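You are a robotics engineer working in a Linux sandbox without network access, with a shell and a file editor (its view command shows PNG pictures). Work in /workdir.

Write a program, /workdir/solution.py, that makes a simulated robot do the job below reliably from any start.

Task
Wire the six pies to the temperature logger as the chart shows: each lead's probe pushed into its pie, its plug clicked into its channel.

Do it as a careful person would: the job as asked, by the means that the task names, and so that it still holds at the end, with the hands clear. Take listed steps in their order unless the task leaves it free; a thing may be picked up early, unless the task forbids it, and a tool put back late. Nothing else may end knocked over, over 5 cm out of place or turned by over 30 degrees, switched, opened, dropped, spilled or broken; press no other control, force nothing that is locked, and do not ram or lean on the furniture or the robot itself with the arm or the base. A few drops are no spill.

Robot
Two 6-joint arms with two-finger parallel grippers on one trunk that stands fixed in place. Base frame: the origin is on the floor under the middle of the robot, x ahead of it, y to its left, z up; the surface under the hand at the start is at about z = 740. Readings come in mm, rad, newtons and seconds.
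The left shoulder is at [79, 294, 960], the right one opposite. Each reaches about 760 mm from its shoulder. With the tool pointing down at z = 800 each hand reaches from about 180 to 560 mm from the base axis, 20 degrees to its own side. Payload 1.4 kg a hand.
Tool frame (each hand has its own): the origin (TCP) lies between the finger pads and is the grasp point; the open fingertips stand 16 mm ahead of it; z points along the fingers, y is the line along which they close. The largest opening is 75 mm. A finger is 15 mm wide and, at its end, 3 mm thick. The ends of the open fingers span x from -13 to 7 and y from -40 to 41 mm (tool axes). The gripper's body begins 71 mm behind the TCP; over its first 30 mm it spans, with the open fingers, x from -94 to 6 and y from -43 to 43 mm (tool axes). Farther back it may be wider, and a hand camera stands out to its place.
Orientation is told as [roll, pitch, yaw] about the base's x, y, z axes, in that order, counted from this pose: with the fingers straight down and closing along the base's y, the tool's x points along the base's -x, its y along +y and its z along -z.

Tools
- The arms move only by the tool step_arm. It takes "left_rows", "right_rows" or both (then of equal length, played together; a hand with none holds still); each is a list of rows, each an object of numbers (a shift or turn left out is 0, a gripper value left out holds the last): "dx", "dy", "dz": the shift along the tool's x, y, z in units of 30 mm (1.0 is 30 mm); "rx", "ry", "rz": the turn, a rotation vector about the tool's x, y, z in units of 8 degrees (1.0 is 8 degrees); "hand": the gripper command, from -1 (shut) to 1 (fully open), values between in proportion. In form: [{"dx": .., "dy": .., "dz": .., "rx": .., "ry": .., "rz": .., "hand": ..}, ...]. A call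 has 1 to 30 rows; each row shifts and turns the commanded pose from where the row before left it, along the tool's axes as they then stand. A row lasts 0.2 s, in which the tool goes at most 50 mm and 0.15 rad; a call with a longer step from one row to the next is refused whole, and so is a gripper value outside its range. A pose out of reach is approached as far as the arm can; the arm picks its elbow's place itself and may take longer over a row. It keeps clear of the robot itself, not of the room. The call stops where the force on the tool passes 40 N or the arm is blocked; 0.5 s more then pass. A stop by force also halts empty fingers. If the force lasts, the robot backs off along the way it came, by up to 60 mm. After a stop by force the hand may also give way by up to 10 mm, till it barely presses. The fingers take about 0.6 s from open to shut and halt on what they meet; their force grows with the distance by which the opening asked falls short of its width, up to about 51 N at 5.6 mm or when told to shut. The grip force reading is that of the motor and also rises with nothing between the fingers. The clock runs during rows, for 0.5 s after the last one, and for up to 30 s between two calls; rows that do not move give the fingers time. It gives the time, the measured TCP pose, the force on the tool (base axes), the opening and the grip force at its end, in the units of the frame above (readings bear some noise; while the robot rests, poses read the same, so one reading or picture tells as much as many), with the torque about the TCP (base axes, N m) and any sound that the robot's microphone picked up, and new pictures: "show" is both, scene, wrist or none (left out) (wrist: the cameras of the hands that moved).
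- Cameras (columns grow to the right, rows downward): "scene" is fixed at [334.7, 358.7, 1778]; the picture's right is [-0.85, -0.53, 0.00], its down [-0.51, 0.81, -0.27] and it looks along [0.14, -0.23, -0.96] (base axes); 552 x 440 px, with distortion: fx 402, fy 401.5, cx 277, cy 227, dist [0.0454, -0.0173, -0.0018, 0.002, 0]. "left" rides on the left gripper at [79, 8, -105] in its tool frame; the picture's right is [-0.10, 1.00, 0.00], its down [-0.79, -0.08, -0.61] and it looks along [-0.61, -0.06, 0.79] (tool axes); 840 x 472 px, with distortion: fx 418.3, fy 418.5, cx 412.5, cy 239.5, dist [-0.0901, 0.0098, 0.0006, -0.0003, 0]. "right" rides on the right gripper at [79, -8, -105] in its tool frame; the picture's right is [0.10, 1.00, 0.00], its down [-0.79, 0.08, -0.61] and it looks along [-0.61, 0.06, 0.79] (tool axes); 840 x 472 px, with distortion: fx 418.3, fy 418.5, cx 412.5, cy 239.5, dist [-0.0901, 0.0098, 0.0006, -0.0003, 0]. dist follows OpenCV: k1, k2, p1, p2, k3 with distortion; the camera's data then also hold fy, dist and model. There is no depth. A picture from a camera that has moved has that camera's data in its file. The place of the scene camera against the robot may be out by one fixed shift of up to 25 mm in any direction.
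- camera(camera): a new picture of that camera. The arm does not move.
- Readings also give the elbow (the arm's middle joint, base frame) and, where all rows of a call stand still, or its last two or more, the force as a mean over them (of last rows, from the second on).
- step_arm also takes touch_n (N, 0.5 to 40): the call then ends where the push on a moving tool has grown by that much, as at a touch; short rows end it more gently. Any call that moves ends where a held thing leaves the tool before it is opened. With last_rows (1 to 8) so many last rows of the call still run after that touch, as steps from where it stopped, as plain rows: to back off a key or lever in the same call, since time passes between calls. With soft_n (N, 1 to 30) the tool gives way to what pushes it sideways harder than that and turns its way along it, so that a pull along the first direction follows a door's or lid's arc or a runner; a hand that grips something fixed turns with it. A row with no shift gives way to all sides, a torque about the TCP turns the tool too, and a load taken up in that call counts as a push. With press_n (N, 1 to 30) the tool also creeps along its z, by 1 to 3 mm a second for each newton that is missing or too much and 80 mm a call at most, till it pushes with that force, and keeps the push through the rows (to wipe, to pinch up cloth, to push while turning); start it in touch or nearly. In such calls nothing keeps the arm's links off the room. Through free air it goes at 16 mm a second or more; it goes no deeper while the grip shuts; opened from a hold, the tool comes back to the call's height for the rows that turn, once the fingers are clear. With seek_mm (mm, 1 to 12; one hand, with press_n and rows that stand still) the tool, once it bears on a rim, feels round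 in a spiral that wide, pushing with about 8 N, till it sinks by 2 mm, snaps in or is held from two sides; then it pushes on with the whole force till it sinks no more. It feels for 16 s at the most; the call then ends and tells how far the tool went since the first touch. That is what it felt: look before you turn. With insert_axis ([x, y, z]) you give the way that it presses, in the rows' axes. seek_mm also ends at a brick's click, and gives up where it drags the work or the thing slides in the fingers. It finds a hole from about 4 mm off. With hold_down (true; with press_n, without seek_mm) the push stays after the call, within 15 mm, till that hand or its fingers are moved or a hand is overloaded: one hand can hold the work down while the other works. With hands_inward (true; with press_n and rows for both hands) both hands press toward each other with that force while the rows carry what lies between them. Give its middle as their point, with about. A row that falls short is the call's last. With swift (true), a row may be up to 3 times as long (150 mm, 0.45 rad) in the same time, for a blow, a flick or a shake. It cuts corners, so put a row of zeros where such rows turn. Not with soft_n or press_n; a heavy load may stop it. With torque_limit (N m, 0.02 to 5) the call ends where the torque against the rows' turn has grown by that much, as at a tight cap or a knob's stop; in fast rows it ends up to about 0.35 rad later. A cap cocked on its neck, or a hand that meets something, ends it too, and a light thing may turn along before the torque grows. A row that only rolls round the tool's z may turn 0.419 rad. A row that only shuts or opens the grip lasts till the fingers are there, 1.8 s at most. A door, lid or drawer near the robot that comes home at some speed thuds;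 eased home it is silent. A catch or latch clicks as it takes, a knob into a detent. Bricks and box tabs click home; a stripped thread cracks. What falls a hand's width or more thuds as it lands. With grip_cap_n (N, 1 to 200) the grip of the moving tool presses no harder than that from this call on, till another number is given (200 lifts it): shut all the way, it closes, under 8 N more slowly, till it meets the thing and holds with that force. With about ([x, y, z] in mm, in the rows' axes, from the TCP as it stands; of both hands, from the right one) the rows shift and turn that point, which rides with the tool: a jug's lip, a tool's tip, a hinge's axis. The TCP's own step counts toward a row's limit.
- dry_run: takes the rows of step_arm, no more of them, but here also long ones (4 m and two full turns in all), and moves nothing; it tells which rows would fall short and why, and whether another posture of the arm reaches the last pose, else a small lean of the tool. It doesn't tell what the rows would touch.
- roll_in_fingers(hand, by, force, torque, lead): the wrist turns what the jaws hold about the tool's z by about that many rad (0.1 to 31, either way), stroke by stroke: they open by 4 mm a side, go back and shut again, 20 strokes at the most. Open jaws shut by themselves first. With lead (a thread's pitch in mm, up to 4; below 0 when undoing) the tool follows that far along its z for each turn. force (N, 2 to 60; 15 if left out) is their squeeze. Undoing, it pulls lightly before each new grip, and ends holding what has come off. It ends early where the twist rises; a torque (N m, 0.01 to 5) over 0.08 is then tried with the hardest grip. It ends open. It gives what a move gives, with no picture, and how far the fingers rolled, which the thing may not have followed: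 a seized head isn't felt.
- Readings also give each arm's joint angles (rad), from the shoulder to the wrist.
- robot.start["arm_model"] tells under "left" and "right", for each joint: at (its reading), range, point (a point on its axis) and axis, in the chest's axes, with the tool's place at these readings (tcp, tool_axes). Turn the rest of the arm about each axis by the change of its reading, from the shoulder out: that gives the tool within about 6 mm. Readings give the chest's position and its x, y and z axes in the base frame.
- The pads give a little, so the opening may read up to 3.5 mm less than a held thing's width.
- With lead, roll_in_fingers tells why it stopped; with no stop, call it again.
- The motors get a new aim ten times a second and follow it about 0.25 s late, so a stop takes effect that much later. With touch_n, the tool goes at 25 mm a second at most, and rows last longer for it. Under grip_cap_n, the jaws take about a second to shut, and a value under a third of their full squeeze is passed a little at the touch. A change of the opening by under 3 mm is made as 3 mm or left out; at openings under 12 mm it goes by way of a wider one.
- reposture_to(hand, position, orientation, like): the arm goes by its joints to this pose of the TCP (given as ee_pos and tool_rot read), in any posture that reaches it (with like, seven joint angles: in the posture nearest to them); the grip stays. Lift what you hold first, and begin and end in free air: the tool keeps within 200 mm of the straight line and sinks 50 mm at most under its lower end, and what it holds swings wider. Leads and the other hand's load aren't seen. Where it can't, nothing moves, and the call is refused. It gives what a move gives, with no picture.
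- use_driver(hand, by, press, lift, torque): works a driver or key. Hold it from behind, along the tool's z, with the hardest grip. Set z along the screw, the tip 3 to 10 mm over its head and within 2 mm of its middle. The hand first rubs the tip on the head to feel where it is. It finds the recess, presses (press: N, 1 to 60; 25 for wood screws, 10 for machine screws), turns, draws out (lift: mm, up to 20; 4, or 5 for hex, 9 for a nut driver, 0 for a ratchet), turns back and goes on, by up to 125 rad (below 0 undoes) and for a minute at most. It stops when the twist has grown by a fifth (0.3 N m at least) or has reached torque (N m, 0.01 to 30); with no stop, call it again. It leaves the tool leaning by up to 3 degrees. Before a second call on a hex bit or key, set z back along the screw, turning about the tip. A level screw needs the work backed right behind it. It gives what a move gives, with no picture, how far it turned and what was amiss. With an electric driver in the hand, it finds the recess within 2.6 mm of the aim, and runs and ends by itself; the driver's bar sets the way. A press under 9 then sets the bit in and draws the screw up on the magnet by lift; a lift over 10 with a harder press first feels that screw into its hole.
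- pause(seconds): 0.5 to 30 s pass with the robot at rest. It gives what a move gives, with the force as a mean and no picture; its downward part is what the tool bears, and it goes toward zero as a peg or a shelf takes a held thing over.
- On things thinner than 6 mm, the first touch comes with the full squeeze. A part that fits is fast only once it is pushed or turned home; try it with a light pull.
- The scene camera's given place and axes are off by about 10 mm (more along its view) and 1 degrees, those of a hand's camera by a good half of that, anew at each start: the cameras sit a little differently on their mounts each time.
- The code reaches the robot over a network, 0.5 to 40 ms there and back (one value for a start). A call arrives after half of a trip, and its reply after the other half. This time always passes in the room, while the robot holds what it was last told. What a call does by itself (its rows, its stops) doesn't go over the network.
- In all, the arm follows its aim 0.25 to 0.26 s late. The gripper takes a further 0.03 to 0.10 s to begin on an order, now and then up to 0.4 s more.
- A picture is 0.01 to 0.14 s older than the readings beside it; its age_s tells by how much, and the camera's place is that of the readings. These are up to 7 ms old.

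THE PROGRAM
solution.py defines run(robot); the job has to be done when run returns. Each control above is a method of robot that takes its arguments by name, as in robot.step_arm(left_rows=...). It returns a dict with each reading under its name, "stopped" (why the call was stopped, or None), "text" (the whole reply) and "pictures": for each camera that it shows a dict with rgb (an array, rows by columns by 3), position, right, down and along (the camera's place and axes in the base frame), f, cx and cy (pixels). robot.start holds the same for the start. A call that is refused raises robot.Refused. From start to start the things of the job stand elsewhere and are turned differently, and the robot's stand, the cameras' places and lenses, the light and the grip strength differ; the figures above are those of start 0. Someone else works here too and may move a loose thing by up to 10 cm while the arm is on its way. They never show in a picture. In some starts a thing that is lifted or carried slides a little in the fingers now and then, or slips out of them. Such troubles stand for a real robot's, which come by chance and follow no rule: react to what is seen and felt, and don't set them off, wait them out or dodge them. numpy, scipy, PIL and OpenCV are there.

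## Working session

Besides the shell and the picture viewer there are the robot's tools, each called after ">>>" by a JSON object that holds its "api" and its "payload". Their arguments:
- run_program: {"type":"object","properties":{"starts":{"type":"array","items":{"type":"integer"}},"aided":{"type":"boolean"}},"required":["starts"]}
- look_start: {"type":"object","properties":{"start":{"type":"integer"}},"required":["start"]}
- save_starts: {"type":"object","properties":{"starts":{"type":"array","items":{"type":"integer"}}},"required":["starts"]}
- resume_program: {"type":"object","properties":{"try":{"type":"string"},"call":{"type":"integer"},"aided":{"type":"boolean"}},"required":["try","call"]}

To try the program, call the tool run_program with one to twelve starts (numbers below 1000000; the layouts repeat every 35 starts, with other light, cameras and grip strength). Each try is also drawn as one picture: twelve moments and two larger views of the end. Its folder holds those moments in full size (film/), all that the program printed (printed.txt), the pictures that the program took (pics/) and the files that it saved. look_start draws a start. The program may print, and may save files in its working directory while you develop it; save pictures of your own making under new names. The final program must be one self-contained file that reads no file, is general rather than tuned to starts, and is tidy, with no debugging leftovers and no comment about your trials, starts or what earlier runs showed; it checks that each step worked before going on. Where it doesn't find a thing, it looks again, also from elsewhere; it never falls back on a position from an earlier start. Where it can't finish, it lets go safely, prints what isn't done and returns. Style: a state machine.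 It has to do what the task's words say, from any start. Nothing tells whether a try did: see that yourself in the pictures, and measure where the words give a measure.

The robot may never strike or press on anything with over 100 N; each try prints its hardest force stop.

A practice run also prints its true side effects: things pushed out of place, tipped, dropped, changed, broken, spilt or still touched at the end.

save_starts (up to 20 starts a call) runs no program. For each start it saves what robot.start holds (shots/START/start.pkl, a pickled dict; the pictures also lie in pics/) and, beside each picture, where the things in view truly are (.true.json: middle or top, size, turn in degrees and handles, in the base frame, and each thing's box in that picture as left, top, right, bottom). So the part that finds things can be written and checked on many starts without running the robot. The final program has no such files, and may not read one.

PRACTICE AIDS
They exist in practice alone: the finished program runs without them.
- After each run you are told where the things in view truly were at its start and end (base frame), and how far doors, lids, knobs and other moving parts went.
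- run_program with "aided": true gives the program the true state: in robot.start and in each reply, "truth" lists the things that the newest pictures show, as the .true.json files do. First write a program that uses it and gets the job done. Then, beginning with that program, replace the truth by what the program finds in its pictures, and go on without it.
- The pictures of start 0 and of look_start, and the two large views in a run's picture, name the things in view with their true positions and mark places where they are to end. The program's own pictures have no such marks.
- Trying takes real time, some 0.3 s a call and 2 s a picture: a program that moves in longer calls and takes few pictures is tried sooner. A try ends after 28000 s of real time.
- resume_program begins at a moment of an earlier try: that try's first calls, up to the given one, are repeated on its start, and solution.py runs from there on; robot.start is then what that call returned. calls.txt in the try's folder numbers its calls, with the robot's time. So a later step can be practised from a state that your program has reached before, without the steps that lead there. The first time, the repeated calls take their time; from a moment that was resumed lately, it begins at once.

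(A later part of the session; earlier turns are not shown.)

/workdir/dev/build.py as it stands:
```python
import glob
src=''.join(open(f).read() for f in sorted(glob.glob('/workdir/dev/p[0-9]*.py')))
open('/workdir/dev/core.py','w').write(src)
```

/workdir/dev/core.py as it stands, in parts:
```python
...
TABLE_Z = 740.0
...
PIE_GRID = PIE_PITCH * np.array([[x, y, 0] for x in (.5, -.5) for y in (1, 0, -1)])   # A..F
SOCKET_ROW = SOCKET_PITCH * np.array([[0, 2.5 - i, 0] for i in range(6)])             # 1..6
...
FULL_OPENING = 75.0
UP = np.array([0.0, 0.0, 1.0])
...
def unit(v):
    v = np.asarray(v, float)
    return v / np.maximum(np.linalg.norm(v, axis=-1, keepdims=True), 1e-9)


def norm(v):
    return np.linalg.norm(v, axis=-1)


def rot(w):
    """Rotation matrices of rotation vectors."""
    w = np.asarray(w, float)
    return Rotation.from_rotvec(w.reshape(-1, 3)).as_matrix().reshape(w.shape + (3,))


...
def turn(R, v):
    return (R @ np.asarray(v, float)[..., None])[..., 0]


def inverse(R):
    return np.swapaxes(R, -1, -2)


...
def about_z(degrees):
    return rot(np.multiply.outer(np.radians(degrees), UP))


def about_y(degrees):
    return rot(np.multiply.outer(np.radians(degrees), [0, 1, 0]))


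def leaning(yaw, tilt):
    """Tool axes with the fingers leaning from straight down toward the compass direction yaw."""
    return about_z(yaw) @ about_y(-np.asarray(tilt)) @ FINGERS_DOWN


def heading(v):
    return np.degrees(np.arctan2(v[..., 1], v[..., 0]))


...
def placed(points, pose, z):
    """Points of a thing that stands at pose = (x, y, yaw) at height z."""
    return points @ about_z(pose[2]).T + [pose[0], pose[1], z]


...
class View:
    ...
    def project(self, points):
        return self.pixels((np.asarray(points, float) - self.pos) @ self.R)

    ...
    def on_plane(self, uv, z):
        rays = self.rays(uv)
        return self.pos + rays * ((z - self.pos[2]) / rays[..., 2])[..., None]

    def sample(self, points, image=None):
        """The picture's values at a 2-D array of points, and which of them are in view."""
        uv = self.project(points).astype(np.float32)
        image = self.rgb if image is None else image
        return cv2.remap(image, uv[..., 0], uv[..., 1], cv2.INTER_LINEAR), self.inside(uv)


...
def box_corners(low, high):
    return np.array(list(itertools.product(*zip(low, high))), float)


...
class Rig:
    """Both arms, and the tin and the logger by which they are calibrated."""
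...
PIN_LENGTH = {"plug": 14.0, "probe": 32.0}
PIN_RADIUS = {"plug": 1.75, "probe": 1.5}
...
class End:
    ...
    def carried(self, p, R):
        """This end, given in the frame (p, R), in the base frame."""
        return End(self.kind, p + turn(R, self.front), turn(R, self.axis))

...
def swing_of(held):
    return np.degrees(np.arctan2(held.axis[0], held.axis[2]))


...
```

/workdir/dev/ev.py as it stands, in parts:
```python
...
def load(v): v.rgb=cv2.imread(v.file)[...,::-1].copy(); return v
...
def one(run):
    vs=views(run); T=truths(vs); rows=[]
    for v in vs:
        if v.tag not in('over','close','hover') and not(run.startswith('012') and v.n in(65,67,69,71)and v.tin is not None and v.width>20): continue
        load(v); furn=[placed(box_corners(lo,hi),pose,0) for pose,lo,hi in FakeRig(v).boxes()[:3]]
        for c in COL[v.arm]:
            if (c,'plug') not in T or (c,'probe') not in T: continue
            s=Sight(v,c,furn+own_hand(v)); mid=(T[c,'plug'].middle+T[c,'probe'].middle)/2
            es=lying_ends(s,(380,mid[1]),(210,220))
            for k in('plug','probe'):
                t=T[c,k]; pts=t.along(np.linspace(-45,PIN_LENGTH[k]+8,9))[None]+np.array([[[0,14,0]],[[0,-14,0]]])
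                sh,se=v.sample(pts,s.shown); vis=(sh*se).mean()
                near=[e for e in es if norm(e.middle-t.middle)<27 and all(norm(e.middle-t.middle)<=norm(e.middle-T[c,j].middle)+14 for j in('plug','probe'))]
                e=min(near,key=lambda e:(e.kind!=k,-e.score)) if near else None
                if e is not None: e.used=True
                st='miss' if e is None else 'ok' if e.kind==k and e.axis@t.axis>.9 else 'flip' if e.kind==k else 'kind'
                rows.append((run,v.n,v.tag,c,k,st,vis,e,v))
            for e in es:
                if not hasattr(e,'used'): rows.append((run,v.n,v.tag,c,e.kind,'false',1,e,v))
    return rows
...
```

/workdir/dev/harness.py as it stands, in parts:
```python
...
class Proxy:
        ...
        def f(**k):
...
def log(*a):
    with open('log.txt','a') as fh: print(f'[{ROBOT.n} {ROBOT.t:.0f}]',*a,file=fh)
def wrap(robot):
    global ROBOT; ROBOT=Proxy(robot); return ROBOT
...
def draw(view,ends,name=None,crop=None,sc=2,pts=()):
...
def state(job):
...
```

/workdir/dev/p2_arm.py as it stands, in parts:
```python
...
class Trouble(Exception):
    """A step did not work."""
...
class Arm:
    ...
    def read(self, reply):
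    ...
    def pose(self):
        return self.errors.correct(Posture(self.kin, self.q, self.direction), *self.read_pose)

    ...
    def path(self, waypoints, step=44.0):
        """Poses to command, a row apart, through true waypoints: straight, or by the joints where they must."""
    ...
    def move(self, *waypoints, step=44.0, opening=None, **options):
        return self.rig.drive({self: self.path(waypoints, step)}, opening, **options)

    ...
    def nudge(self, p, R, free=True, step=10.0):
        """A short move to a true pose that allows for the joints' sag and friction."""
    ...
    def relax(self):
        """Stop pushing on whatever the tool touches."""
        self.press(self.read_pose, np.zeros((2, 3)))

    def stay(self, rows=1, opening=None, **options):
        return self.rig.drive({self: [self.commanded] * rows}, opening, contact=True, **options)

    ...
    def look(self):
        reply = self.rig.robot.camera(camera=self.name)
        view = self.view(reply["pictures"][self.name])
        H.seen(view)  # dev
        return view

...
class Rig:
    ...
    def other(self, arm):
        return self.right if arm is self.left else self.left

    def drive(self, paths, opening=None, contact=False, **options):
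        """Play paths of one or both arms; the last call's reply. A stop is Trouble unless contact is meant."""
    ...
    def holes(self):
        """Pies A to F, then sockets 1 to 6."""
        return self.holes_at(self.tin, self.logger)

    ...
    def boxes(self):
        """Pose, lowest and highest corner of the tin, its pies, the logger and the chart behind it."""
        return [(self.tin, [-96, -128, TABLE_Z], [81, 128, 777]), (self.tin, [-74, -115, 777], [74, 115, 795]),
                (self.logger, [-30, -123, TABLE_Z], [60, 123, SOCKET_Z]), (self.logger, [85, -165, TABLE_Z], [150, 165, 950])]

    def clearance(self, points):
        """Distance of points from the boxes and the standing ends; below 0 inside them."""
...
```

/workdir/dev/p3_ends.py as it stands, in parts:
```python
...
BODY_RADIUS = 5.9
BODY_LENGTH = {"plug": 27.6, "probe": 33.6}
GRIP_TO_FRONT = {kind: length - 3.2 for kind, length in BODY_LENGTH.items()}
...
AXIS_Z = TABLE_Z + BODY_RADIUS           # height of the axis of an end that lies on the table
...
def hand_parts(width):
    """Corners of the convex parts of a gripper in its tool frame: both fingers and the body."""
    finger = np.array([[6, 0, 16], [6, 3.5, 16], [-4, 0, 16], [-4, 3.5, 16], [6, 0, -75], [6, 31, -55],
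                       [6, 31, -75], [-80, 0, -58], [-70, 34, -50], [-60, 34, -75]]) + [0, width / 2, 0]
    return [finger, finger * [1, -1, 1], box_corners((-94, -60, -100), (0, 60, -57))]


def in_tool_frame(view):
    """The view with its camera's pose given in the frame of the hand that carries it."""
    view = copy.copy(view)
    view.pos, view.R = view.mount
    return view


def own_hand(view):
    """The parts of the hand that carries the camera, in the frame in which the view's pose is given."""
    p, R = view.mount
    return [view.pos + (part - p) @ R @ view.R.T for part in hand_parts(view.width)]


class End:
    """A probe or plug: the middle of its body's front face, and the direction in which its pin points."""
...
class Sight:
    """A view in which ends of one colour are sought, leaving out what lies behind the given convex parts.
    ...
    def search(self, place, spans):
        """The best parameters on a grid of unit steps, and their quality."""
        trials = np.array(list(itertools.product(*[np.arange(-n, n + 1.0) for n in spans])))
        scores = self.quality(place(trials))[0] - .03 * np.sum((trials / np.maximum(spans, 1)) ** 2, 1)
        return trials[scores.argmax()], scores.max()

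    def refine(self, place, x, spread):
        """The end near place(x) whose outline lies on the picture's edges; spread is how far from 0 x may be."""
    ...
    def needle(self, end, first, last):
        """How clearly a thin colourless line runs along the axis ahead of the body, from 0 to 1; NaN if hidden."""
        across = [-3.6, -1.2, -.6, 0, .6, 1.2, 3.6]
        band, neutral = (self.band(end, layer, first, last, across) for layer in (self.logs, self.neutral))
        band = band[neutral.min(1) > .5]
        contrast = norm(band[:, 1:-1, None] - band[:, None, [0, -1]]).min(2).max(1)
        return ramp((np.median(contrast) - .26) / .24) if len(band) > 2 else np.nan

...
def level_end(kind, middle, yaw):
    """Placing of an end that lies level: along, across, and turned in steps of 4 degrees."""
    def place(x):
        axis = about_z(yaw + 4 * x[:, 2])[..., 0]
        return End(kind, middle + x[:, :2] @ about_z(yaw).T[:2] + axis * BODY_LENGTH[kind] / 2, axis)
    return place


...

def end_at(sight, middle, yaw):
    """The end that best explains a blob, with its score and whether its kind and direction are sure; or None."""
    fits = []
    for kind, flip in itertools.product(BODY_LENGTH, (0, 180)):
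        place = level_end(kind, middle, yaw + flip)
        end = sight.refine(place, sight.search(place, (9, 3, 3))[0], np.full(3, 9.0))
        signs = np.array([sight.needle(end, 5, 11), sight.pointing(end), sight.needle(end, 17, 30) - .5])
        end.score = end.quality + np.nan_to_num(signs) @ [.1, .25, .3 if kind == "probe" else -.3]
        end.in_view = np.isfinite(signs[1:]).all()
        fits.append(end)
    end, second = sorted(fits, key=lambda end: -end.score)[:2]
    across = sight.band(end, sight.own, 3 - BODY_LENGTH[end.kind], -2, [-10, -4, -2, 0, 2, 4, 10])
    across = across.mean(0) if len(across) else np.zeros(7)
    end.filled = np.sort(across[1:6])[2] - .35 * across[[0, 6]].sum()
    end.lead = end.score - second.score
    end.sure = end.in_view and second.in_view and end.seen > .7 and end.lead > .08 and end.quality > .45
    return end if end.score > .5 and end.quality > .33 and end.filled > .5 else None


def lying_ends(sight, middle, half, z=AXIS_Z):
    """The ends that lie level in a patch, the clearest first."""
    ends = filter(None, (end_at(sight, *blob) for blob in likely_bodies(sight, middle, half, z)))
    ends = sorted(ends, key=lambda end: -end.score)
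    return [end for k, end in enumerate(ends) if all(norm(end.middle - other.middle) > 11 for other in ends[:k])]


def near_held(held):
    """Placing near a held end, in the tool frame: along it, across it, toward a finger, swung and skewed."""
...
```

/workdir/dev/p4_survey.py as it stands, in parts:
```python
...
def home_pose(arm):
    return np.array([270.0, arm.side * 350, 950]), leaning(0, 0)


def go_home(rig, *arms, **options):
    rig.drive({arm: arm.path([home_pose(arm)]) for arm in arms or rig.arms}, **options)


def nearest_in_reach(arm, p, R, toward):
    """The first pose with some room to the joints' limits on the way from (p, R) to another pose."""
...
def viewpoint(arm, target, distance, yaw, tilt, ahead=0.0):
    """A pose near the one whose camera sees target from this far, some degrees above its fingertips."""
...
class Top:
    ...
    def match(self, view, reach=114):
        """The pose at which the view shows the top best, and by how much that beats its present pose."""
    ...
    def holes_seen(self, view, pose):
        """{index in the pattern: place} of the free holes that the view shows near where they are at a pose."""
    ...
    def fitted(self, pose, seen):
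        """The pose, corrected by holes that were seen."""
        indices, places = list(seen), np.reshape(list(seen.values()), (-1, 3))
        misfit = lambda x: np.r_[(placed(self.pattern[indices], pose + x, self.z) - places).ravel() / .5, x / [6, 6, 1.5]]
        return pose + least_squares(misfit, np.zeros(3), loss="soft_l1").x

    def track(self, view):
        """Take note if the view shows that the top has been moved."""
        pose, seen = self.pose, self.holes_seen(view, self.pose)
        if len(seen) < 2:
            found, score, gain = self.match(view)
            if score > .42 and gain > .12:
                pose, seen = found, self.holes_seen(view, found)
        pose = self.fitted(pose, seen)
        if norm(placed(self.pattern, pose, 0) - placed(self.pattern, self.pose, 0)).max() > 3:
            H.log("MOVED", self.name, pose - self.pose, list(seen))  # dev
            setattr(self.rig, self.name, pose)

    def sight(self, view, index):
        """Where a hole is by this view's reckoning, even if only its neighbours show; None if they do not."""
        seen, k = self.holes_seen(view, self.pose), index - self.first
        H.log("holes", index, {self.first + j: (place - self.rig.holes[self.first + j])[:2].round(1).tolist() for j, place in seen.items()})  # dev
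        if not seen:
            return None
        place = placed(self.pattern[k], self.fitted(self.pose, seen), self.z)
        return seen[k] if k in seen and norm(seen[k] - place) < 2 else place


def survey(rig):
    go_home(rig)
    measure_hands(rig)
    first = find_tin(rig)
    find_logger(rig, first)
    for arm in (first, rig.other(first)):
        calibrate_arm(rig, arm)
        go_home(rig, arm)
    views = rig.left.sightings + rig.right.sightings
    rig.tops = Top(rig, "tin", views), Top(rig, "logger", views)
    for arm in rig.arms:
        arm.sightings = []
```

```bash
cd /workdir; cat > dev/p5_pick.py <<'E'


# ---------------------------------------------------------------- finding and picking up an end

GRIP = np.array([-.4, 0, 16 - BODY_RADIUS])      # where the axis of a held end passes between the pads
LIGHT_GRIP, FULL_GRIP = 3, 200
RELEASE_OPENING = 22


def holding(arm):
    return 8.5 < arm.width < 13.5


def hand_points(width):
    """Points all over a gripper and its camera, in the tool frame."""
    parts = hand_parts(width) + [box_corners((58, -25, -130), (100, 25, -90))]
    share = np.linspace(0, .5, 4)[:, None, None, None]
    points = np.vstack([(share * part[:, None] + (1 - share) * part[None]).reshape(-1, 3) for part in parts])
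    return points[np.unique(np.round(points / 4), axis=0, return_index=True)[1]]


def hand_clearance(rig, p, R, opening):
    return rig.clearance(p[..., None, :] + hand_points(opening) @ inverse(R)).min(-1)


def ends_in_view(rig, arm, colour, kinds, middle, half):
    furniture = [placed(box_corners(low, high), pose, 0) for pose, low, high in rig.boxes()[:3]]
    view = arm.look()
    ends = lying_ends(Sight(view, colour, furniture + own_hand(view)), kinds, middle, half)
    H.log("ends", colour, *[f"| {e.kind} {e.middle} {heading(-e.axis):.0f} q{e.quality:.2f} s{e.score:.2f} l{e.lead:.2f} f{e.filled:.2f} {e.sure}" for e in ends])  # dev
    H.draw(view, ends, "ends", sc=1)  # dev
    return ends


def seek(rig, arm, colour, kinds, hint):
    """Look the table over, beginning at hint, for an end of the first of the kinds that still lie on it."""
    places = [np.array([x, rig.tin[1] + arm.side * y, AXIS_Z]) for x, y in
              ((370, 220), (380, 340), (490, 270), (270, 280), (470, 420), (300, 420), (250, 180), (540, 180))]
    places.sort(key=lambda place: norm(place - hint) + 1e3 * (norm(place - hint) < 60))
    for place in [hint] + places:
        arm.move(viewpoint(arm, place, 330, 0, 0, ahead=3), opening=FULL_OPENING)
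        ends = ends_in_view(rig, arm, colour, kinds, place, (200, 250))
        for end in sorted(ends, key=lambda end: end.kind != kinds[0])[:2]:
            if end.kind == kinds[0] or not end.sure:
                arm.move(viewpoint(arm, end.middle, 270, np.clip(heading(-end.axis), -60, 60), 0, ahead=9))
                for close in ends_in_view(rig, arm, colour, kinds, end.middle, (75, 75)):
                    if close.kind == kinds[0] and close.sure:
                        return close
    raise Trouble("the %s %s is not found" % (colour, kinds[0]))


def grasp_pose(end, tilt, roll, height=0.0, aside=0.0):
    R = rot(np.multiply.outer(np.radians(roll), end.axis)) @ leaning(heading(-end.axis), tilt)
    return end.grip + R @ ([0, aside, -height] - GRIP), R


def plan_grasp(rig, arm, end):
    """Tilt and roll with which the hand reaches a lying end clear of tin and logger; None if there are none."""
    tilt, roll = np.array(list(itertools.product((0, 8, 16, 24, -10), (0, 7, -7, 14, -14, 20, -20))), float).T
    p, R = grasp_pose(end, tilt, roll)
    room = np.minimum(arm.room(p, R), arm.room(*grasp_pose(end, tilt, roll, 50)))
    gap = hand_clearance(rig, p, R, 22)
    cost = np.abs(roll) + .4 * np.abs(tilt) + 5 * np.maximum(0, 5 - gap) + 200 * np.maximum(0, .1 - room) + 1e3 * (room < .02)
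    best = cost.argmin()
    H.log("grasp plan", tilt[best], roll[best], f"gap {gap[best]:.0f} room {room[best]:.2f}")  # dev
    return (tilt[best], roll[best]) if cost[best] < 100 else None


def refit(view, colour, end, spans):
    """A lying end as a new picture shows it, and that picture's Sight."""
    sight, place = Sight(view, colour, own_hand(view)), level_end(end.kind, end.middle, heading(end.axis))
    found = sight.refine(place, sight.search(place, spans)[0], np.full(3, 9.0))
    H.log("refit", found.middle - end.middle, f"{heading(-found.axis):.1f} q{found.quality:.2f} seen{found.seen:.2f}")  # dev
    H.draw(view, [found], "refit", 100)  # dev
    if found.quality < .25:
        raise Trouble("the %s %s has moved" % (colour, end.kind))
    return found, sight


def bare_beside(sight, end):
    """How far the table is bare on either side of the place where a lying end is gripped."""
    across, reaches = np.arange(7.5, 19), []
    for sign in (-1, 1):
        points = end.grip + np.arange(-5, 8)[:, None, None] * end.axis + sign * across[:, None] * np.cross(end.axis, UP)
        clutter = sight.view.sample(points - 3 * UP, (1 - sight.bare) * sight.shown)[0].mean(0)
        reaches.append(across[np.argmax(np.r_[clutter[:-1] > .3, True])])
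    return np.array(reaches)


def in_hand(view, colour, held, spans, spread):
    """The held end, in the tool frame, as its hand's camera shows it."""
    view = in_tool_frame(view)
    sight, place = Sight(view, colour, own_hand(view)), near_held(held)
    found = sight.refine(place, sight.search(place, spans)[0], np.array(spread))
    H.log("in hand", found.grip, found.axis * 100, f"q{found.quality:.2f} seen{found.seen:.2f} w{view.width} needle {sight.needle(found, 17, 30):.2f}")  # dev
    H.draw(view, [found], "hand", 100)  # dev
    if not holding(view) or found.quality < .2:
        raise Trouble("the %s %s is not in the fingers" % (colour, held.kind))
    return found


def lower_to_table(arm, p, R, depths):
    """Go down along the fingers past a pose until they bear on the table; its height by the arm's reckoning."""
    for depth in depths:
        arm.nudge(p + depth * R[:, 2], R, free=depth < 0)
        if depth > 0 and arm.pose[0][2] - p[2] + depth > 2 and arm.force[2] > 1.5:
            break
    p, R = arm.pose
    return p[2] + np.min(np.vstack(hand_parts(arm.width)[:2]) @ R[2])


def approach(rig, arm, colour, end):
    """Bring the hand over a lying end; the end, the hand's lean, and how far the table is bare beside it."""
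    lean = plan_grasp(rig, arm, end)
    if lean is None:
        raise Trouble("the %s %s lies where the hand cannot take it" % (colour, end.kind))
    p, R = grasp_pose(end, *lean, 50)
    arm.move((np.r_[p[:2], max(p[2], arm.pose[0][2] - 25)], R), (p + 14 * end.axis, R), opening=34)
    end, sight = refit(arm.look(), colour, end, (8, 8, 2))
    return end, lean, bare_beside(sight, end)


def pick(arm, colour, end, lean, bare):
    """Take a lying end by the rear of its body; the end in the tool frame."""
    gaps = np.clip(bare - 5, 4.5, 11)
    gaps = np.maximum(gaps, np.minimum(bare - 5, 20 - gaps[::-1]))
    aside, slack = (gaps[1] - gaps[0]) / 2, np.clip(gaps.min() - 7, 1.5, 3)
    H.log("landing", bare, gaps)  # dev
    arm.move(grasp_pose(end, *lean, 14, aside), step=15, opening=max(gaps.sum(), 14))
    end = refit(arm.look(), colour, end, (3, 3, 1))[0]
    arm.nudge(*grasp_pose(end, *lean, 9, aside))
    depths = (-3, 3, 7, 11)
    for again in (True, True, False):
        table = lower_to_table(arm, *grasp_pose(end, *lean, 0, aside), depths)
        view = arm.look()
        middle = view.on_plane(view.project(end.middle), table + BODY_RADIUS)
        end = refit(view, colour, End(end.kind, end.front + middle - end.middle, end.axis), (4, 4, 1))[0]
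        p, R = arm.pose
        miss = (end.grip - p) @ R - GRIP + [0, aside, 0]
        H.log("at table", miss, f"table {table:.1f}")  # dev
        if not again or abs(miss[0]) < 1.5 and abs(miss[1]) < slack + 1:
            break
        arm.nudge(*grasp_pose(end, *lean, 2 + max(miss[2], 0), aside), free=False)
        depths = (3, 7)
    arm.stay(opening=0, grip_cap_n=FULL_GRIP)
    H.log("gripped", arm.width)  # dev
    if not holding(arm):
        raise Trouble("the fingers did not close on the %s %s alone" % (colour, end.kind))
    arm.move(grasp_pose(end, *lean, 20, aside), nearest_in_reach(arm, p + 90 * UP, R, home_pose(arm)), step=20)
    axis = unit(end.axis @ R * [1, 0, 1])
    held = End(end.kind, GRIP + GRIP_TO_FRONT[end.kind] * axis, axis)
    return in_hand(arm.look(), colour, held, (6, 0, 1, 0, 1), (9, .7, 2, .5, 2))


def set_down(arm, held, place):
    """Lay the held end on the table where another one lay, with its tip first."""
    tilts = np.clip(swing_of(held) - np.arange(90, 10, -10), -15, 40)
    R = leaning(np.clip(heading(-place.axis), -70, 70), tilts)
    p = place.grip * [1, 1, 0] - R @ held.grip
    p[:, 2] = TABLE_Z + 6 - np.minimum(R @ held.tip, R @ [0, 0, 19])[:, 2]
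    k = np.argmax(arm.room(p, R) > .04)
    above = nearest_in_reach(arm, p[k] + 110 * UP, R[k], home_pose(arm))
    arm.move(above, (p[k] + 25 * UP, R[k]))
    arm.nudge(p[k], R[k], free=False)
    arm.relax()
    arm.stay(2, opening=RELEASE_OPENING)
    arm.move((p[k] + 30 * UP, R[k]), above, step=25)
E
python3 - <<'E'
import re
s=open('dev/p3_ends.py').read()
s=s.replace('def end_at(sight, middle, yaw):','def end_at(sight, kinds, middle, yaw):').replace('itertools.product(BODY_LENGTH, (0, 180))','itertools.product(kinds, (0, 180))')
s=s.replace('def lying_ends(sight, middle, half, z=AXIS_Z):','def lying_ends(sight, kinds, middle, half, z=AXIS_Z):').replace('end_at(sight, *blob)','end_at(sight, kinds, *blob)')
open('dev/p3_ends.py','w').write(s)
s=open('dev/ev.py').read()
s=s.replace("lying_ends(s,(380","lying_ends(s,('plug','probe'),(380")
open('dev/ev.py','w').write(s)
E
python3 -c "
import json
d=json.load(open('/workdir/shots/3/pics/000_scene.true.json')); print(type(d), d.keys() if isinstance(d,dict) else ''); print(str(d)[:900])"; ls shots | tr '\n' ' '
```

```text
<class 'dict'> dict_keys(['time_s', 'things'])
{'time_s': 0.0, 'things': [{'name': 'red lead', 'centre': [463.0, 359.0, 743.0], 'corners': [[365.0, 362.0, 746.0], [536.0, 322.0, 742.0], [547.0, 362.0, 742.0], [367.0, 403.0, 746.0]], 'top_z': 746.0, 'box': [192, 136, 268, 149]}, {'name': 'red probe', 'centre': [332.0, 412.0, 746.0], 'size': [12.0, 12.0, 76.0], 'yaw': -104.0, 'tilt': 90, 'foot_top_z': [740.0, 752.0], 'box': [172, 140, 192, 146]}, {'name': 'red plug', 'centre': [342.0, 370.0, 746.0], 'size': [12.0, 12.0, 52.0], 'yaw': -108.0, 'tilt': 90, 'foot_top_z': [740.0, 752.0], 'box': [175, 146, 197, 151]}, {'name': 'blue lead', 'centre': [519.0, 331.0, 744.0], 'corners': [[416.0, 312.0, 746.0], [444.0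, 260.0, 746.0], [596.0, 354.0, 742.0], [575.0, 391.0, 744.0]], 'top_z': 746.0, 'box': [224, 130, 270, 157]}, {'name': 'blue probe', 'centre': [382.0, 302.0, 746.0], 'size': [12.0, 12.0, 76.0], 'yaw': -75.0, 'tilt': 90, 'foot_top_z':
0 1 10 11 12 13 14 15 16 17 18 19 2 20 21 22 23 24 25 26 27 28 29 3 30 31 32 33 34 35 36 37 38 39 4 5 6 7 8 9 
```

```bash
cd /workdir; cat > dev/p6_pivot.py <<'E'


# ---------------------------------------------------------------- swinging an end in the fingers
#
# An end is picked up crosswise to the fingers, but it goes in upright. The other hand's
# fingertip swings it in a light grip; its swing is the angle from the fingers to its pin.

PUSHING_EDGE = np.array([6.0, 0, 5])     # the point of the shut fingers that bears on the pin
LEVER = 5.5                              # how far ahead of the body it bears
FACING = 50                              # the swing at which the pin lies flat on those fingers


def swing_of(held):
    return np.degrees(np.arctan2(held.axis[..., 0], held.axis[..., 2]))


def swung(held, swing):
    axis = about_y(swing) @ UP
    return End(held.kind, held.grip + GRIP_TO_FRONT[held.kind] * axis, axis)


def pusher_pose(holder, meeting, held, swing, lead=(0, 0), back=0.0):
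    """Pose of the other hand whose fingers hold the pin at a swing; lead is added along its push and the pin."""
    push, along = about_y(FACING) @ [-1, 0, 0], np.array([0.0, holder.side, 0])
    R = np.c_[push, np.cross(along, push), along]
    contact = swung(held, swing).front + about_y(swing) @ [PIN_RADIUS[held.kind] - lead[0], 0, LEVER + lead[1]]
    return meeting[0] + meeting[1] @ (contact - R @ (PUSHING_EDGE + [0, 0, back])), meeting[1] @ R


def plan_meeting(rig, holder, held, tether):
    """A pose of the holding hand, beside the tin, at which both arms have room and the lead stays slack."""
    pusher, s = rig.other(holder), holder.side
    options = np.array(list(itertools.product((-10, -50, 30), (190, 160, 130, 90), (35, 45, 25), (20, 10, 30))), float)
    dx, dy, yaw, tilt = options.T
    p = np.c_[rig.tin[0] + dx, rig.tin[1] + s * dy, np.full(len(dx), 935)]
    R = rot(np.radians(-20 * s) * about_z(-s * yaw)[..., 0]) @ leaning(-s * yaw, tilt)
    room = holder.room(p, R)
    for swing, lead, back in ((120, 0, 80), (120, 0, 0), (25, 20, 0)):
        room = np.minimum(room, pusher.room(*pusher_pose(holder, (p, R), held, swing, (lead, 0), back)))
    cost = np.abs(options - options[0]) @ [3e-4, 4e-4, 6e-4, 6e-4] - np.minimum(room, .2)
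    if tether is not None:
        cost += .003 * np.maximum(norm(p - tether) - 290, 0)
    best = cost.argmin()
    H.log("meeting", options[best], f"room {room[best]:.2f}")  # dev
    return p[best], R[best]


def watch(holder, colour, held, shift, least, most):
    """The held end as the other hand's camera sees it, within shift of its place and between two swings."""
    view = holder.rig.other(holder).look()
    p, R = holder.pose
    view.pos, view.R = (view.pos - p) @ R, R.T @ view.R
    sight, place = Sight(view, colour, back=13), near_held(swung(held, (least + most) / 2))
    x = 2 * sight.search(lambda x: place(2 * x), (shift // 2, shift // 2, 0, int(most - least) // 8 + 1, 0))[0]
    x = x + sight.search(lambda dx: place(x + dx), (2, 2, 0, 3, 0))[0]
    found = sight.refine(place, x, np.array([20, 20, .5, 50, .3]))
    H.log("watch", found.grip, f"swing {swing_of(found):.1f} q{found.quality:.2f} seen{found.seen:.2f} w{holder.width}")  # dev
    H.draw(view, [found], "watch", 90, 1)  # dev
    if found.quality < .25 or not holding(holder):
        raise Trouble("the held %s %s is not seen from the side" % (colour, held.kind))
    return found


def loosen(arm):
    for _ in range(3):
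        arm.stay(opening=0, grip_cap_n=LIGHT_GRIP)
        if arm.squeeze < 13:
            return
        arm.stay(2, opening=0, grip_cap_n=FULL_GRIP)
    raise Trouble("the grip does not loosen")


def meet(rig, holder, held, tether):
    """Bring the held end and the other hand's shut fingers near each other."""
    pusher = rig.other(holder)
    meeting = plan_meeting(rig, holder, held, tether)
    p, R = holder.pose
    raised = nearest_in_reach(holder, np.r_[p[:2], max(p[2], 890)], R, meeting)
    waiting = pusher_pose(holder, meeting, held, 120, back=130)
    rig.drive({holder: holder.path([raised, meeting]),
               pusher: pusher.path([nearest_in_reach(pusher, *waiting, pusher_pose(holder, meeting, held, 120))])}, 0)


def pivot(rig, holder, colour, held, wanted, most):
    """Swing the held end toward wanted, till it is under most; the end in the tool frame."""
    pusher, meeting = rig.other(holder), holder.pose
    swing = swing_of(held)
    pose = lambda end, swing, lead=(0, 0), back=0: pusher_pose(holder, meeting, end, swing, lead, back)
    pusher.move(pose(held, swing + 30, back=50), pose(held, swing + 30), step=25)
    seen = first = watch(holder, colour, held, 12, swing - 8, swing + 8)
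    lead = np.array([9.0, 0])
    for _ in range(3):
        loosen(holder)
        for _ in range(7):
            aim = max(wanted, swing - 35)
            pusher.nudge(*pose(first, aim, lead), free=False)
            seen = watch(holder, colour, seen, 6, aim - 20, swing + 4)
            swing = swing_of(seen)
            (p, R), (edge_p, edge_R) = holder.pose, pusher.pose
            lever = ((edge_p + edge_R @ PUSHING_EDGE - p) @ R - seen.front) @ seen.axis
            H.log(f"aim {aim:.0f} lead", lead, f"lever {lever:.1f} slid", seen.grip - first.grip, pusher.force, holder.squeeze)  # dev
            if swing < min(wanted + 4, most - 2):
                break
            lead += np.clip([.8 * np.radians(swing - aim) * GRIP_TO_FRONT[held.kind], .8 * (LEVER - lever)], -7, 7)
        holder.stay(opening=0, grip_cap_n=FULL_GRIP)
        pusher.nudge(*pose(first, swing + 25), free=False)
        seen = watch(holder, colour, seen, 6, swing - 8, swing + 12)
        swing = swing_of(seen)
        if swing <= most:
            break
    slid = (seen.grip - first.grip) * [1, 0, 1]
    return swung(End(held.kind, held.front + slid, held.axis), swing)


def part(rig, holder):
    """Take the other hand away from the held end and home."""
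    pusher = rig.other(holder)
    p, R = pusher.pose
    pusher.move(nearest_in_reach(pusher, p - 70 * R[:, 2] + 15 * UP, R, home_pose(pusher)), home_pose(pusher))
E
cat > dev/p7_insert.py <<'E'


# ---------------------------------------------------------------- putting an end into its hole

FEELING_FORCE = {"plug": 5.0, "probe": 4.0}
ENTERED = 4.3                            # how deep a tip reads at the least once it is in its hole


def upright_pose(held, tip, yaw):
    """Pose of the hand that holds an end upright with its tip at a point."""
    R = leaning(yaw, swing_of(held))
    R = rot(np.cross(turn(R, held.axis), -UP)) @ R
    return tip - turn(R, held.tip), R


def stances(rig, arm, held, index):
    """Compass directions of the hand over a hole, and their merit: 1 with ample room, 0 or less with none."""
    hole, offsets = rig.holes[index], np.arange(-40, 41, 10)
    yaws = heading(hole - arm.base) + offsets
    over = lambda height: upright_pose(held, hole + height * UP, yaws)
    depth = PIN_LENGTH[held.kind]
    room = np.minimum(arm.room(*over(25)), arm.room(*over(-depth - 12)))
    gap = hand_clearance(rig, *over(-depth), RELEASE_OPENING)
    return yaws, np.minimum(np.minimum((room - .02) / .1, (gap + 8) / 16), 1) - .005 * np.abs(offsets)


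def plan_swing(rig, arm, held, index):
    """The swing that suits a hole best, and the largest that will do."""
    swings = np.arange(18, 56, 3)
    merit = stances(rig, arm, swung(held, swings[:, None]), index)[1].max(1)
    padded = np.r_[merit[0], merit, -.5]
    best = np.argmax(np.minimum(padded[:-2], merit) + np.minimum(padded[2:], merit) - .012 * np.abs(swings - 31))
    good = (merit > min(.5, merit[best] - .15)) & (swings <= max(42, swings[best] + 3))
    H.log("swings", merit.round(1).tolist(), swings[best], swings[good].max())  # dev
    return swings[best], swings[good].max()


def aim_at(rig, view, index):
    """The point nearest to a hole's known place on the ray along which a view shows it, and that ray."""
    hole, seen = rig.holes[index], rig.tops[index // 6].sight(view, index)
    ray = unit((hole if seen is None else seen) - view.pos)
    return view.pos + ray * (ray @ (hole - view.pos)), ray


def hover(rig, arm, colour, held, index):
    """Bring the held end upright over its hole, wherever that stands now; the end in the tool frame."""
    for _ in range(3):
        hole = rig.holes[index]
        yaws, merit = stances(rig, arm, held, index)
        yaw = yaws[merit.argmax()]
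        H.log("stance", f"yaw {yaw:.0f} merit {merit.max():.2f}")  # dev
        if merit.max() < -.3:
            raise Trouble("the hand has no room over the hole")
        over = lambda height: nearest_in_reach(arm, *upright_pose(held, hole + height * UP, yaw),
                                               upright_pose(swung(held, 55), hole + height * UP, yaw))
        arm.move(over(85), over(50))
        view = arm.look()
        held = in_hand(view, colour, held, (5, 2, 1, 0, 1), (3, 1.5, 2, .7, 2))
        if not rig.tops[index // 6].track(view):
            raise Trouble("the %s is not where it was" % rig.tops[index // 6].name)
        if norm(rig.holes[index] - hole) < 12:
            break
    return held, yaw


def stir(arm, held, hole, widest):
    """Lean the tip lightly on the surface and push it round in a widening circle; how deep it ends."""
    down = -FEELING_FORCE[held.kind] * UP
    depth = lambda: hole[2] - held.carried(*arm.pose).tip[2]
    pose = arm.read_pose
    for radii in np.linspace(1.0, widest, 16).reshape(2, 8):
        arm.press(pose, np.vstack([down + radii[:, None] * about_z(np.arange(0, 360, 45))[..., 0], down]), held.tip)
        H.log("stir", f"{depth():.1f}", arm.read_pose[0] - pose[0], arm.force)  # dev
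        if depth() > 2:
            arm.press(arm.read_pose, [down] * 3, held.tip)
            H.log("sink", f"{depth():.1f}", arm.force)  # dev
            if depth() > ENTERED:
                break
    return depth()


def enter(rig, arm, colour, held, index, yaw):
    """Bring the tip of the held end into its hole; the end in the tool frame."""
    hole, surface = rig.holes[index], None
    over = lambda height: upright_pose(held, hole + height * UP, yaw)
    arm.move(over(24), step=15)
    for ahead, widest in ((0, 3.4), (0, 3.4), (2.5, 3.8), (-2.5, 3.8), (0, 5)):
        arm.nudge(*over(13), free=surface is None)
        view = arm.look()
        held = in_hand(view, colour, held, (2, 1, 0, 0, 0), (1.5, .7, 1, .3, 1))
        hole, ray = aim_at(rig, view, index)
        H.draw(view, [held.carried(*arm.pose)], "aim", 90, 2, [hole])  # dev
        if surface is not None:
            hole = hole + ray * np.clip(surface - hole[2], -2.5, 2.5) / ray[2] + ahead * unit(ray * [1, 1, 0])
        arm.nudge(*over(4))
        if norm((held.carried(*arm.pose).tip - hole)[:2]) > 1.5:
            arm.nudge(*over(3))
        arm.nudge(*over(-3), free=False)
        tip = held.carried(*arm.pose).tip
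        H.log("touch", tip - hole, arm.force)  # dev
        if tip[2] < hole[2] + 5:
            depth = stir(arm, held, hole, widest)
            if depth > ENTERED:
                return held
        surface = held.carried(*arm.pose).tip[2] + .8
        H.draw(arm.look(), [held.carried(*arm.pose)], "miss", 90, 2, [hole])  # dev
        arm.nudge(arm.pose[0] + 8 * UP, arm.pose[1], free=False)
    raise Trouble("the tip does not find its hole")


def push_home(rig, arm, held):
    """Push an entered end straight down, harder and harder, until it snaps in; whether it did."""
    p, R = arm.read_pose

    def press(force, ahead):
        reply = arm.press((np.r_[p[:2], arm.read_pose[0][2] - ahead], R), [-force * UP] * 3, held.tip)
        H.log("press", force, arm.read_pose[0] - p, arm.force, reply["stopped"], rig.snapped)  # dev
        return reply

    if held.kind == "probe":
        press(4, 8)
    for force in range(8, 36, 4):
        if press(force, 2)["stopped"] or rig.snapped:
            break
    if force > 16:
        press(force / 2, 0)
    press(4, 0)
    press(0, 0)
    return rig.snapped


def withdraw(arm):
    """Open the fingers and draw them back from what stands between them."""
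    arm.stay(2, opening=RELEASE_OPENING)
    p, R = arm.pose
    back = -unit(R[:, 2] * [1, 1, 0])
    p = p - 18 * R[:, 2]
    arm.move((p, R), nearest_in_reach(arm, p + 30 * back + 25 * UP, R, (p, R)), step=15)


def rise(arm, height=930):
    """Take the hand up, clear of the standing ends and their leads."""
    p, R = arm.pose
    if p[2] < height - 15:
        arm.move(nearest_in_reach(arm, np.r_[p[:2], height], R, home_pose(arm)))
E
cat > dev/p8_job.py <<'E'


# ---------------------------------------------------------------- the job

# The chart: each lead's colour, its pie and its channel.
CHART = {"blue": ("A", 5), "black": ("B", 2), "purple": ("C", 6), "red": ("D", 3), "green": ("E", 1), "white": ("F", 4)}
# The leads that are laid out on either side of the tin, from the tin outward.
LEADS = {"left": ("green", "blue", "red"), "right": ("black", "white", "purple")}


class Task:
    """One end to be put into its hole."""

    def __init__(self, arm, colour, kind):
        self.arm, self.colour, self.kind = arm, colour, kind
        pie, channel = CHART[colour]
        self.hole = "ABCDEF".index(pie) if kind == "probe" else 5 + channel
        self.partner = None                  # the lead's other end
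        self.done = self.postponed = False
        self.failures = 0

    def __str__(self):
        return "the %s %s" % (self.colour, self.kind)


class Job:
    """The state machine. Each state is a method that returns the name of the next one."""

    TRIES = 3

    def __init__(self, robot):
        self.rig = Rig(robot)
        self.tasks = []
        self.state = "survey"
        self.task = self.arm = self.end = self.held = self.landing = self.yaw = None

    def run(self):
        while self.state:
            H.state(self)  # dev
            try:
                self.state = getattr(self, self.state)()
            except (Trouble, self.rig.robot.Refused) as trouble:
                print("%s: %s" % (self.state, trouble))
                H.log("TROUBLE", trouble)  # dev
                self.state = {"survey": "finish", "recover": "retreat", "retreat": "choose"}.get(self.state, "recover")

    def survey(self):
        rig = self.rig
        survey(rig)
        across = np.r_[PIE_GRID[:, 1], SOCKET_ROW[:, 1]]
        for arm in sorted(rig.arms, key=lambda arm: arm.side * rig.tin[1]):
            for colour in LEADS[arm.name]:
                probe, plug = Task(arm, colour, "probe"), Task(arm, colour, "plug")
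                probe.partner, plug.partner = plug, probe
                self.tasks += sorted((probe, plug), key=lambda task: -arm.side * across[task.hole])
        return "choose"

    def choose(self):
        waiting = [task for task in self.tasks if not task.done and task.failures < self.TRIES]
        if not waiting:
            return "finish"
        self.task = min(waiting, key=lambda task: (task.failures // 2, task.postponed))
        if self.arm not in (None, self.task.arm):
            go_home(self.rig, self.arm)
        self.arm, self.held = self.task.arm, None
        return "seek"

    def seek(self):
        task, arm = self.task, self.arm
        out = min(230 + 75 * LEADS[arm.name].index(task.colour), 280 if task.partner.done else 400)
        hint = np.array([380, self.rig.tin[1] + arm.side * out, AXIS_Z])
        kinds = (task.kind,) if task.partner.done else (task.kind, task.partner.kind)
        self.end = seek(self.rig, arm, task.colour, kinds, hint)
        return "approach"

    def approach(self):
        self.end, *self.landing = approach(self.rig, self.arm, self.task.colour, self.end)
        return "pick"

    def pick(self):
        self.held = pick(self.arm, self.task.colour, self.end, *self.landing)
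        return "swing"

    def swing(self):
        rig, arm, task = self.rig, self.arm, self.task
        swings = plan_swing(rig, arm, self.held, task.hole)
        meet(rig, arm, self.held, rig.holes[task.partner.hole] + 42 * UP if task.partner.done else None)
        self.held = pivot(rig, arm, task.colour, self.held, *swings)
        part(rig, arm)
        return "hover"

    def hover(self):
        self.held, self.yaw = hover(self.rig, self.arm, self.task.colour, self.held, self.task.hole)
        return "enter"

    def enter(self):
        self.rig.snapped = False
        self.held = enter(self.rig, self.arm, self.task.colour, self.held, self.task.hole, self.yaw)
        return "push"

    def push(self):
        if not push_home(self.rig, self.arm, self.held):
            raise Trouble("%s does not snap in" % self.task)
        return "release"

    def release(self):
        self.task.done, self.held = True, None
        self.rig.standing.add(self.task.hole)
        withdraw(self.arm)
        H.draw(self.arm.look(), [], "left", sc=1)  # dev
        rise(self.arm)
        return "choose"

    def recover(self):
        """Lay down what the hand holds."""
        rig, arm = self.rig, self.arm
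        self.task.failures += 1
        H.draw(arm.look(), [], "trouble", sc=1)  # dev
        arm.relax()
        if abs(rig.other(arm).pose[0][1] - home_pose(rig.other(arm))[0][1]) > 40:
            part(rig, arm)
        if self.held is not None and holding(arm):
            arm.stay(opening=0, grip_cap_n=FULL_GRIP)
            arm.nudge(arm.pose[0] + 35 * UP, arm.pose[1], free=False)
            rise(arm)
            set_down(arm, self.held, self.end)
        return "retreat"

    def retreat(self):
        """Take both hands home, open, and see whether tin and logger are still in their places."""
        rig, arm = self.rig, self.arm
        arm.relax()
        arm.stay(2, opening=max(arm.width, RELEASE_OPENING))
        rise(arm)
        go_home(rig)
        look_over(rig)
        return "choose"

    def finish(self):
        go_home(self.rig)
        for task in self.tasks:
            if not task.done:
                print("not done: %s" % task)


def run(robot):
    robot = H.wrap(robot)  # dev
    Job(robot).run()
E
python3 - <<'E'
s=open('dev/p4_survey.py').read()
old=s[s.index('    def track(self, view):'):s.index('    def sight(self, view, index):')]
new='''    def track(self, view):
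        """Take note if the view shows that the top has been moved; whether it shows the top at all."""
        pose, seen = self.pose, self.holes_seen(view, self.pose)
        if len(seen) < (2 if self.name == "logger" else 4):
            found, score, gain = self.match(view)
            if score > .42 and gain > .12:
                pose, seen = found, self.holes_seen(view, found)
            elif not seen and score - gain < .3:
                return False
        pose = self.fitted(pose, seen)
        if norm(placed(self.pattern, pose, 0) - placed(self.pattern, self.pose, 0)).max() > 3:
            H.log("MOVED", self.name, pose - self.pose, list(seen))  # dev
            setattr(self.rig, self.name, pose)
        return True

'''
s=s.replace(old,new)
s=s.replace('''def survey(rig):''','''def look_over(rig):
    """Look at tin and logger from above, to find them again if they have been moved."""
    arm = rig.left if rig.tin[1] > 0 else rig.right
    for top in rig.tops:
        arm.move(viewpoint(arm, np.r_[top.pose[:2], top.z], 320, -10 * arm.side, 0, ahead=8), opening=0)
        top.track(arm.look())
    go_home(rig, arm)


def survey(rig):''')
open('dev/p4_survey.py','w').write(s)
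E
python3 dev/build.py; cat > dev/t27.py <<'E'
import sys; sys.path.insert(0,'dev')
from ev import *
H.log=lambda *a: out.append(' '.join(map(str,a)))
job=pickle.load(open('runs/017_start1/ck/65_choose.pkl','rb')); rig=job.rig
print(len(hand_points(22)))
for st in range(35):
    T={t['name']:t for f in glob.glob(f'shots/{st}/pics/*.true.json') for t in json.load(open(f))['things']}
    if st==0: print(list(T))
    pi=[v for k,v in T.items() if 'tin' in k]; lg=[v for k,v in T.items() if 'logger' in k]
    print(st,[(v['centre'],v.get('yaw')) for v in pi+lg]) if st<4 else 0
for s in (0,1,2,3):
    r=pickle.load(open(sorted(glob.glob(f'runs/017_start{s}/ck/*choose.pkl'),key=lambda f:int(f.split('/')[-1].split('_')[0]))[0],'rb')).rig; print(s,r.tin,r.logger)
E
python3 dev/t27.py; ls dev/t2[0-3].py; grep -l least_swing dev/t*.py
```

```text
596
['red lead', 'red probe', 'red plug', 'blue lead', 'blue probe', 'blue plug', 'green lead', 'green probe', 'green plug', 'black lead', 'black probe', 'black plug', 'white lead', 'white probe', 'white plug', 'purple lead']
0 []
1 []
2 []
3 []
0 [433.2  92.1  -3.8] [578.   83.2   1.1]
1 [316.6  69.6  -1.1] [459.9  85.3   1.8]
2 [280.  -28.    2.8] [418.4 -35.7   0.1]
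3 [308.7 -30.3  -0.6] [457.7 -27.8  -2.1]
dev/t20.py
dev/t21.py
dev/t22.py
dev/t23.py
```

```bash
cd /workdir; cat dev/t22.py; sed -n 1,8p dev/t23.py; ls tmp | head -30
```

```text
import sys,glob; sys.path.insert(0,'dev')
from core import *
import harness as H, pickle
for run in sorted(glob.glob('runs/017*')):
    fh=open(run+'/views.pkl','rb'); last={}
    while 1:
        try: v=pickle.load(fh)
        except EOFError: break
        for t in v.truth or []:
            if not t['name'].endswith(('plug','probe','lead')):
                c=np.array(t['centre']); k=t['name']
                if k not in last or norm(c-last[k])>2.5:
                    if k in last or k in('pie A','logger','tin') or 'logger' in k or 'tin' in k: print(run[-6:],v.n,v.tag,k,c,t.get('yaw'),v.tin,v.logger)
                    last[k]=c
print(last.keys())
import sys; sys.path.insert(0,'dev')
from ev import *
ims=[]
for run in ['017_start%d'%k for k in (0,1,2,3,5,8)]:
    vs=views(run); last=None
    for v in vs:
        if v.tag.endswith('enter') and v.tag!=last and v.width>5 and v.tag.split('_')[0] in('white','black','purple'):
            load(v); t=in_tool_frame(v); c=t.project(np.array([14,0,32.])).astype(int)
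a.png
l.txt
m.png
m2.png
n.png
obs.pkl
sc0.png
sc1.png
sc2.png
spots.pkl
w.png
```

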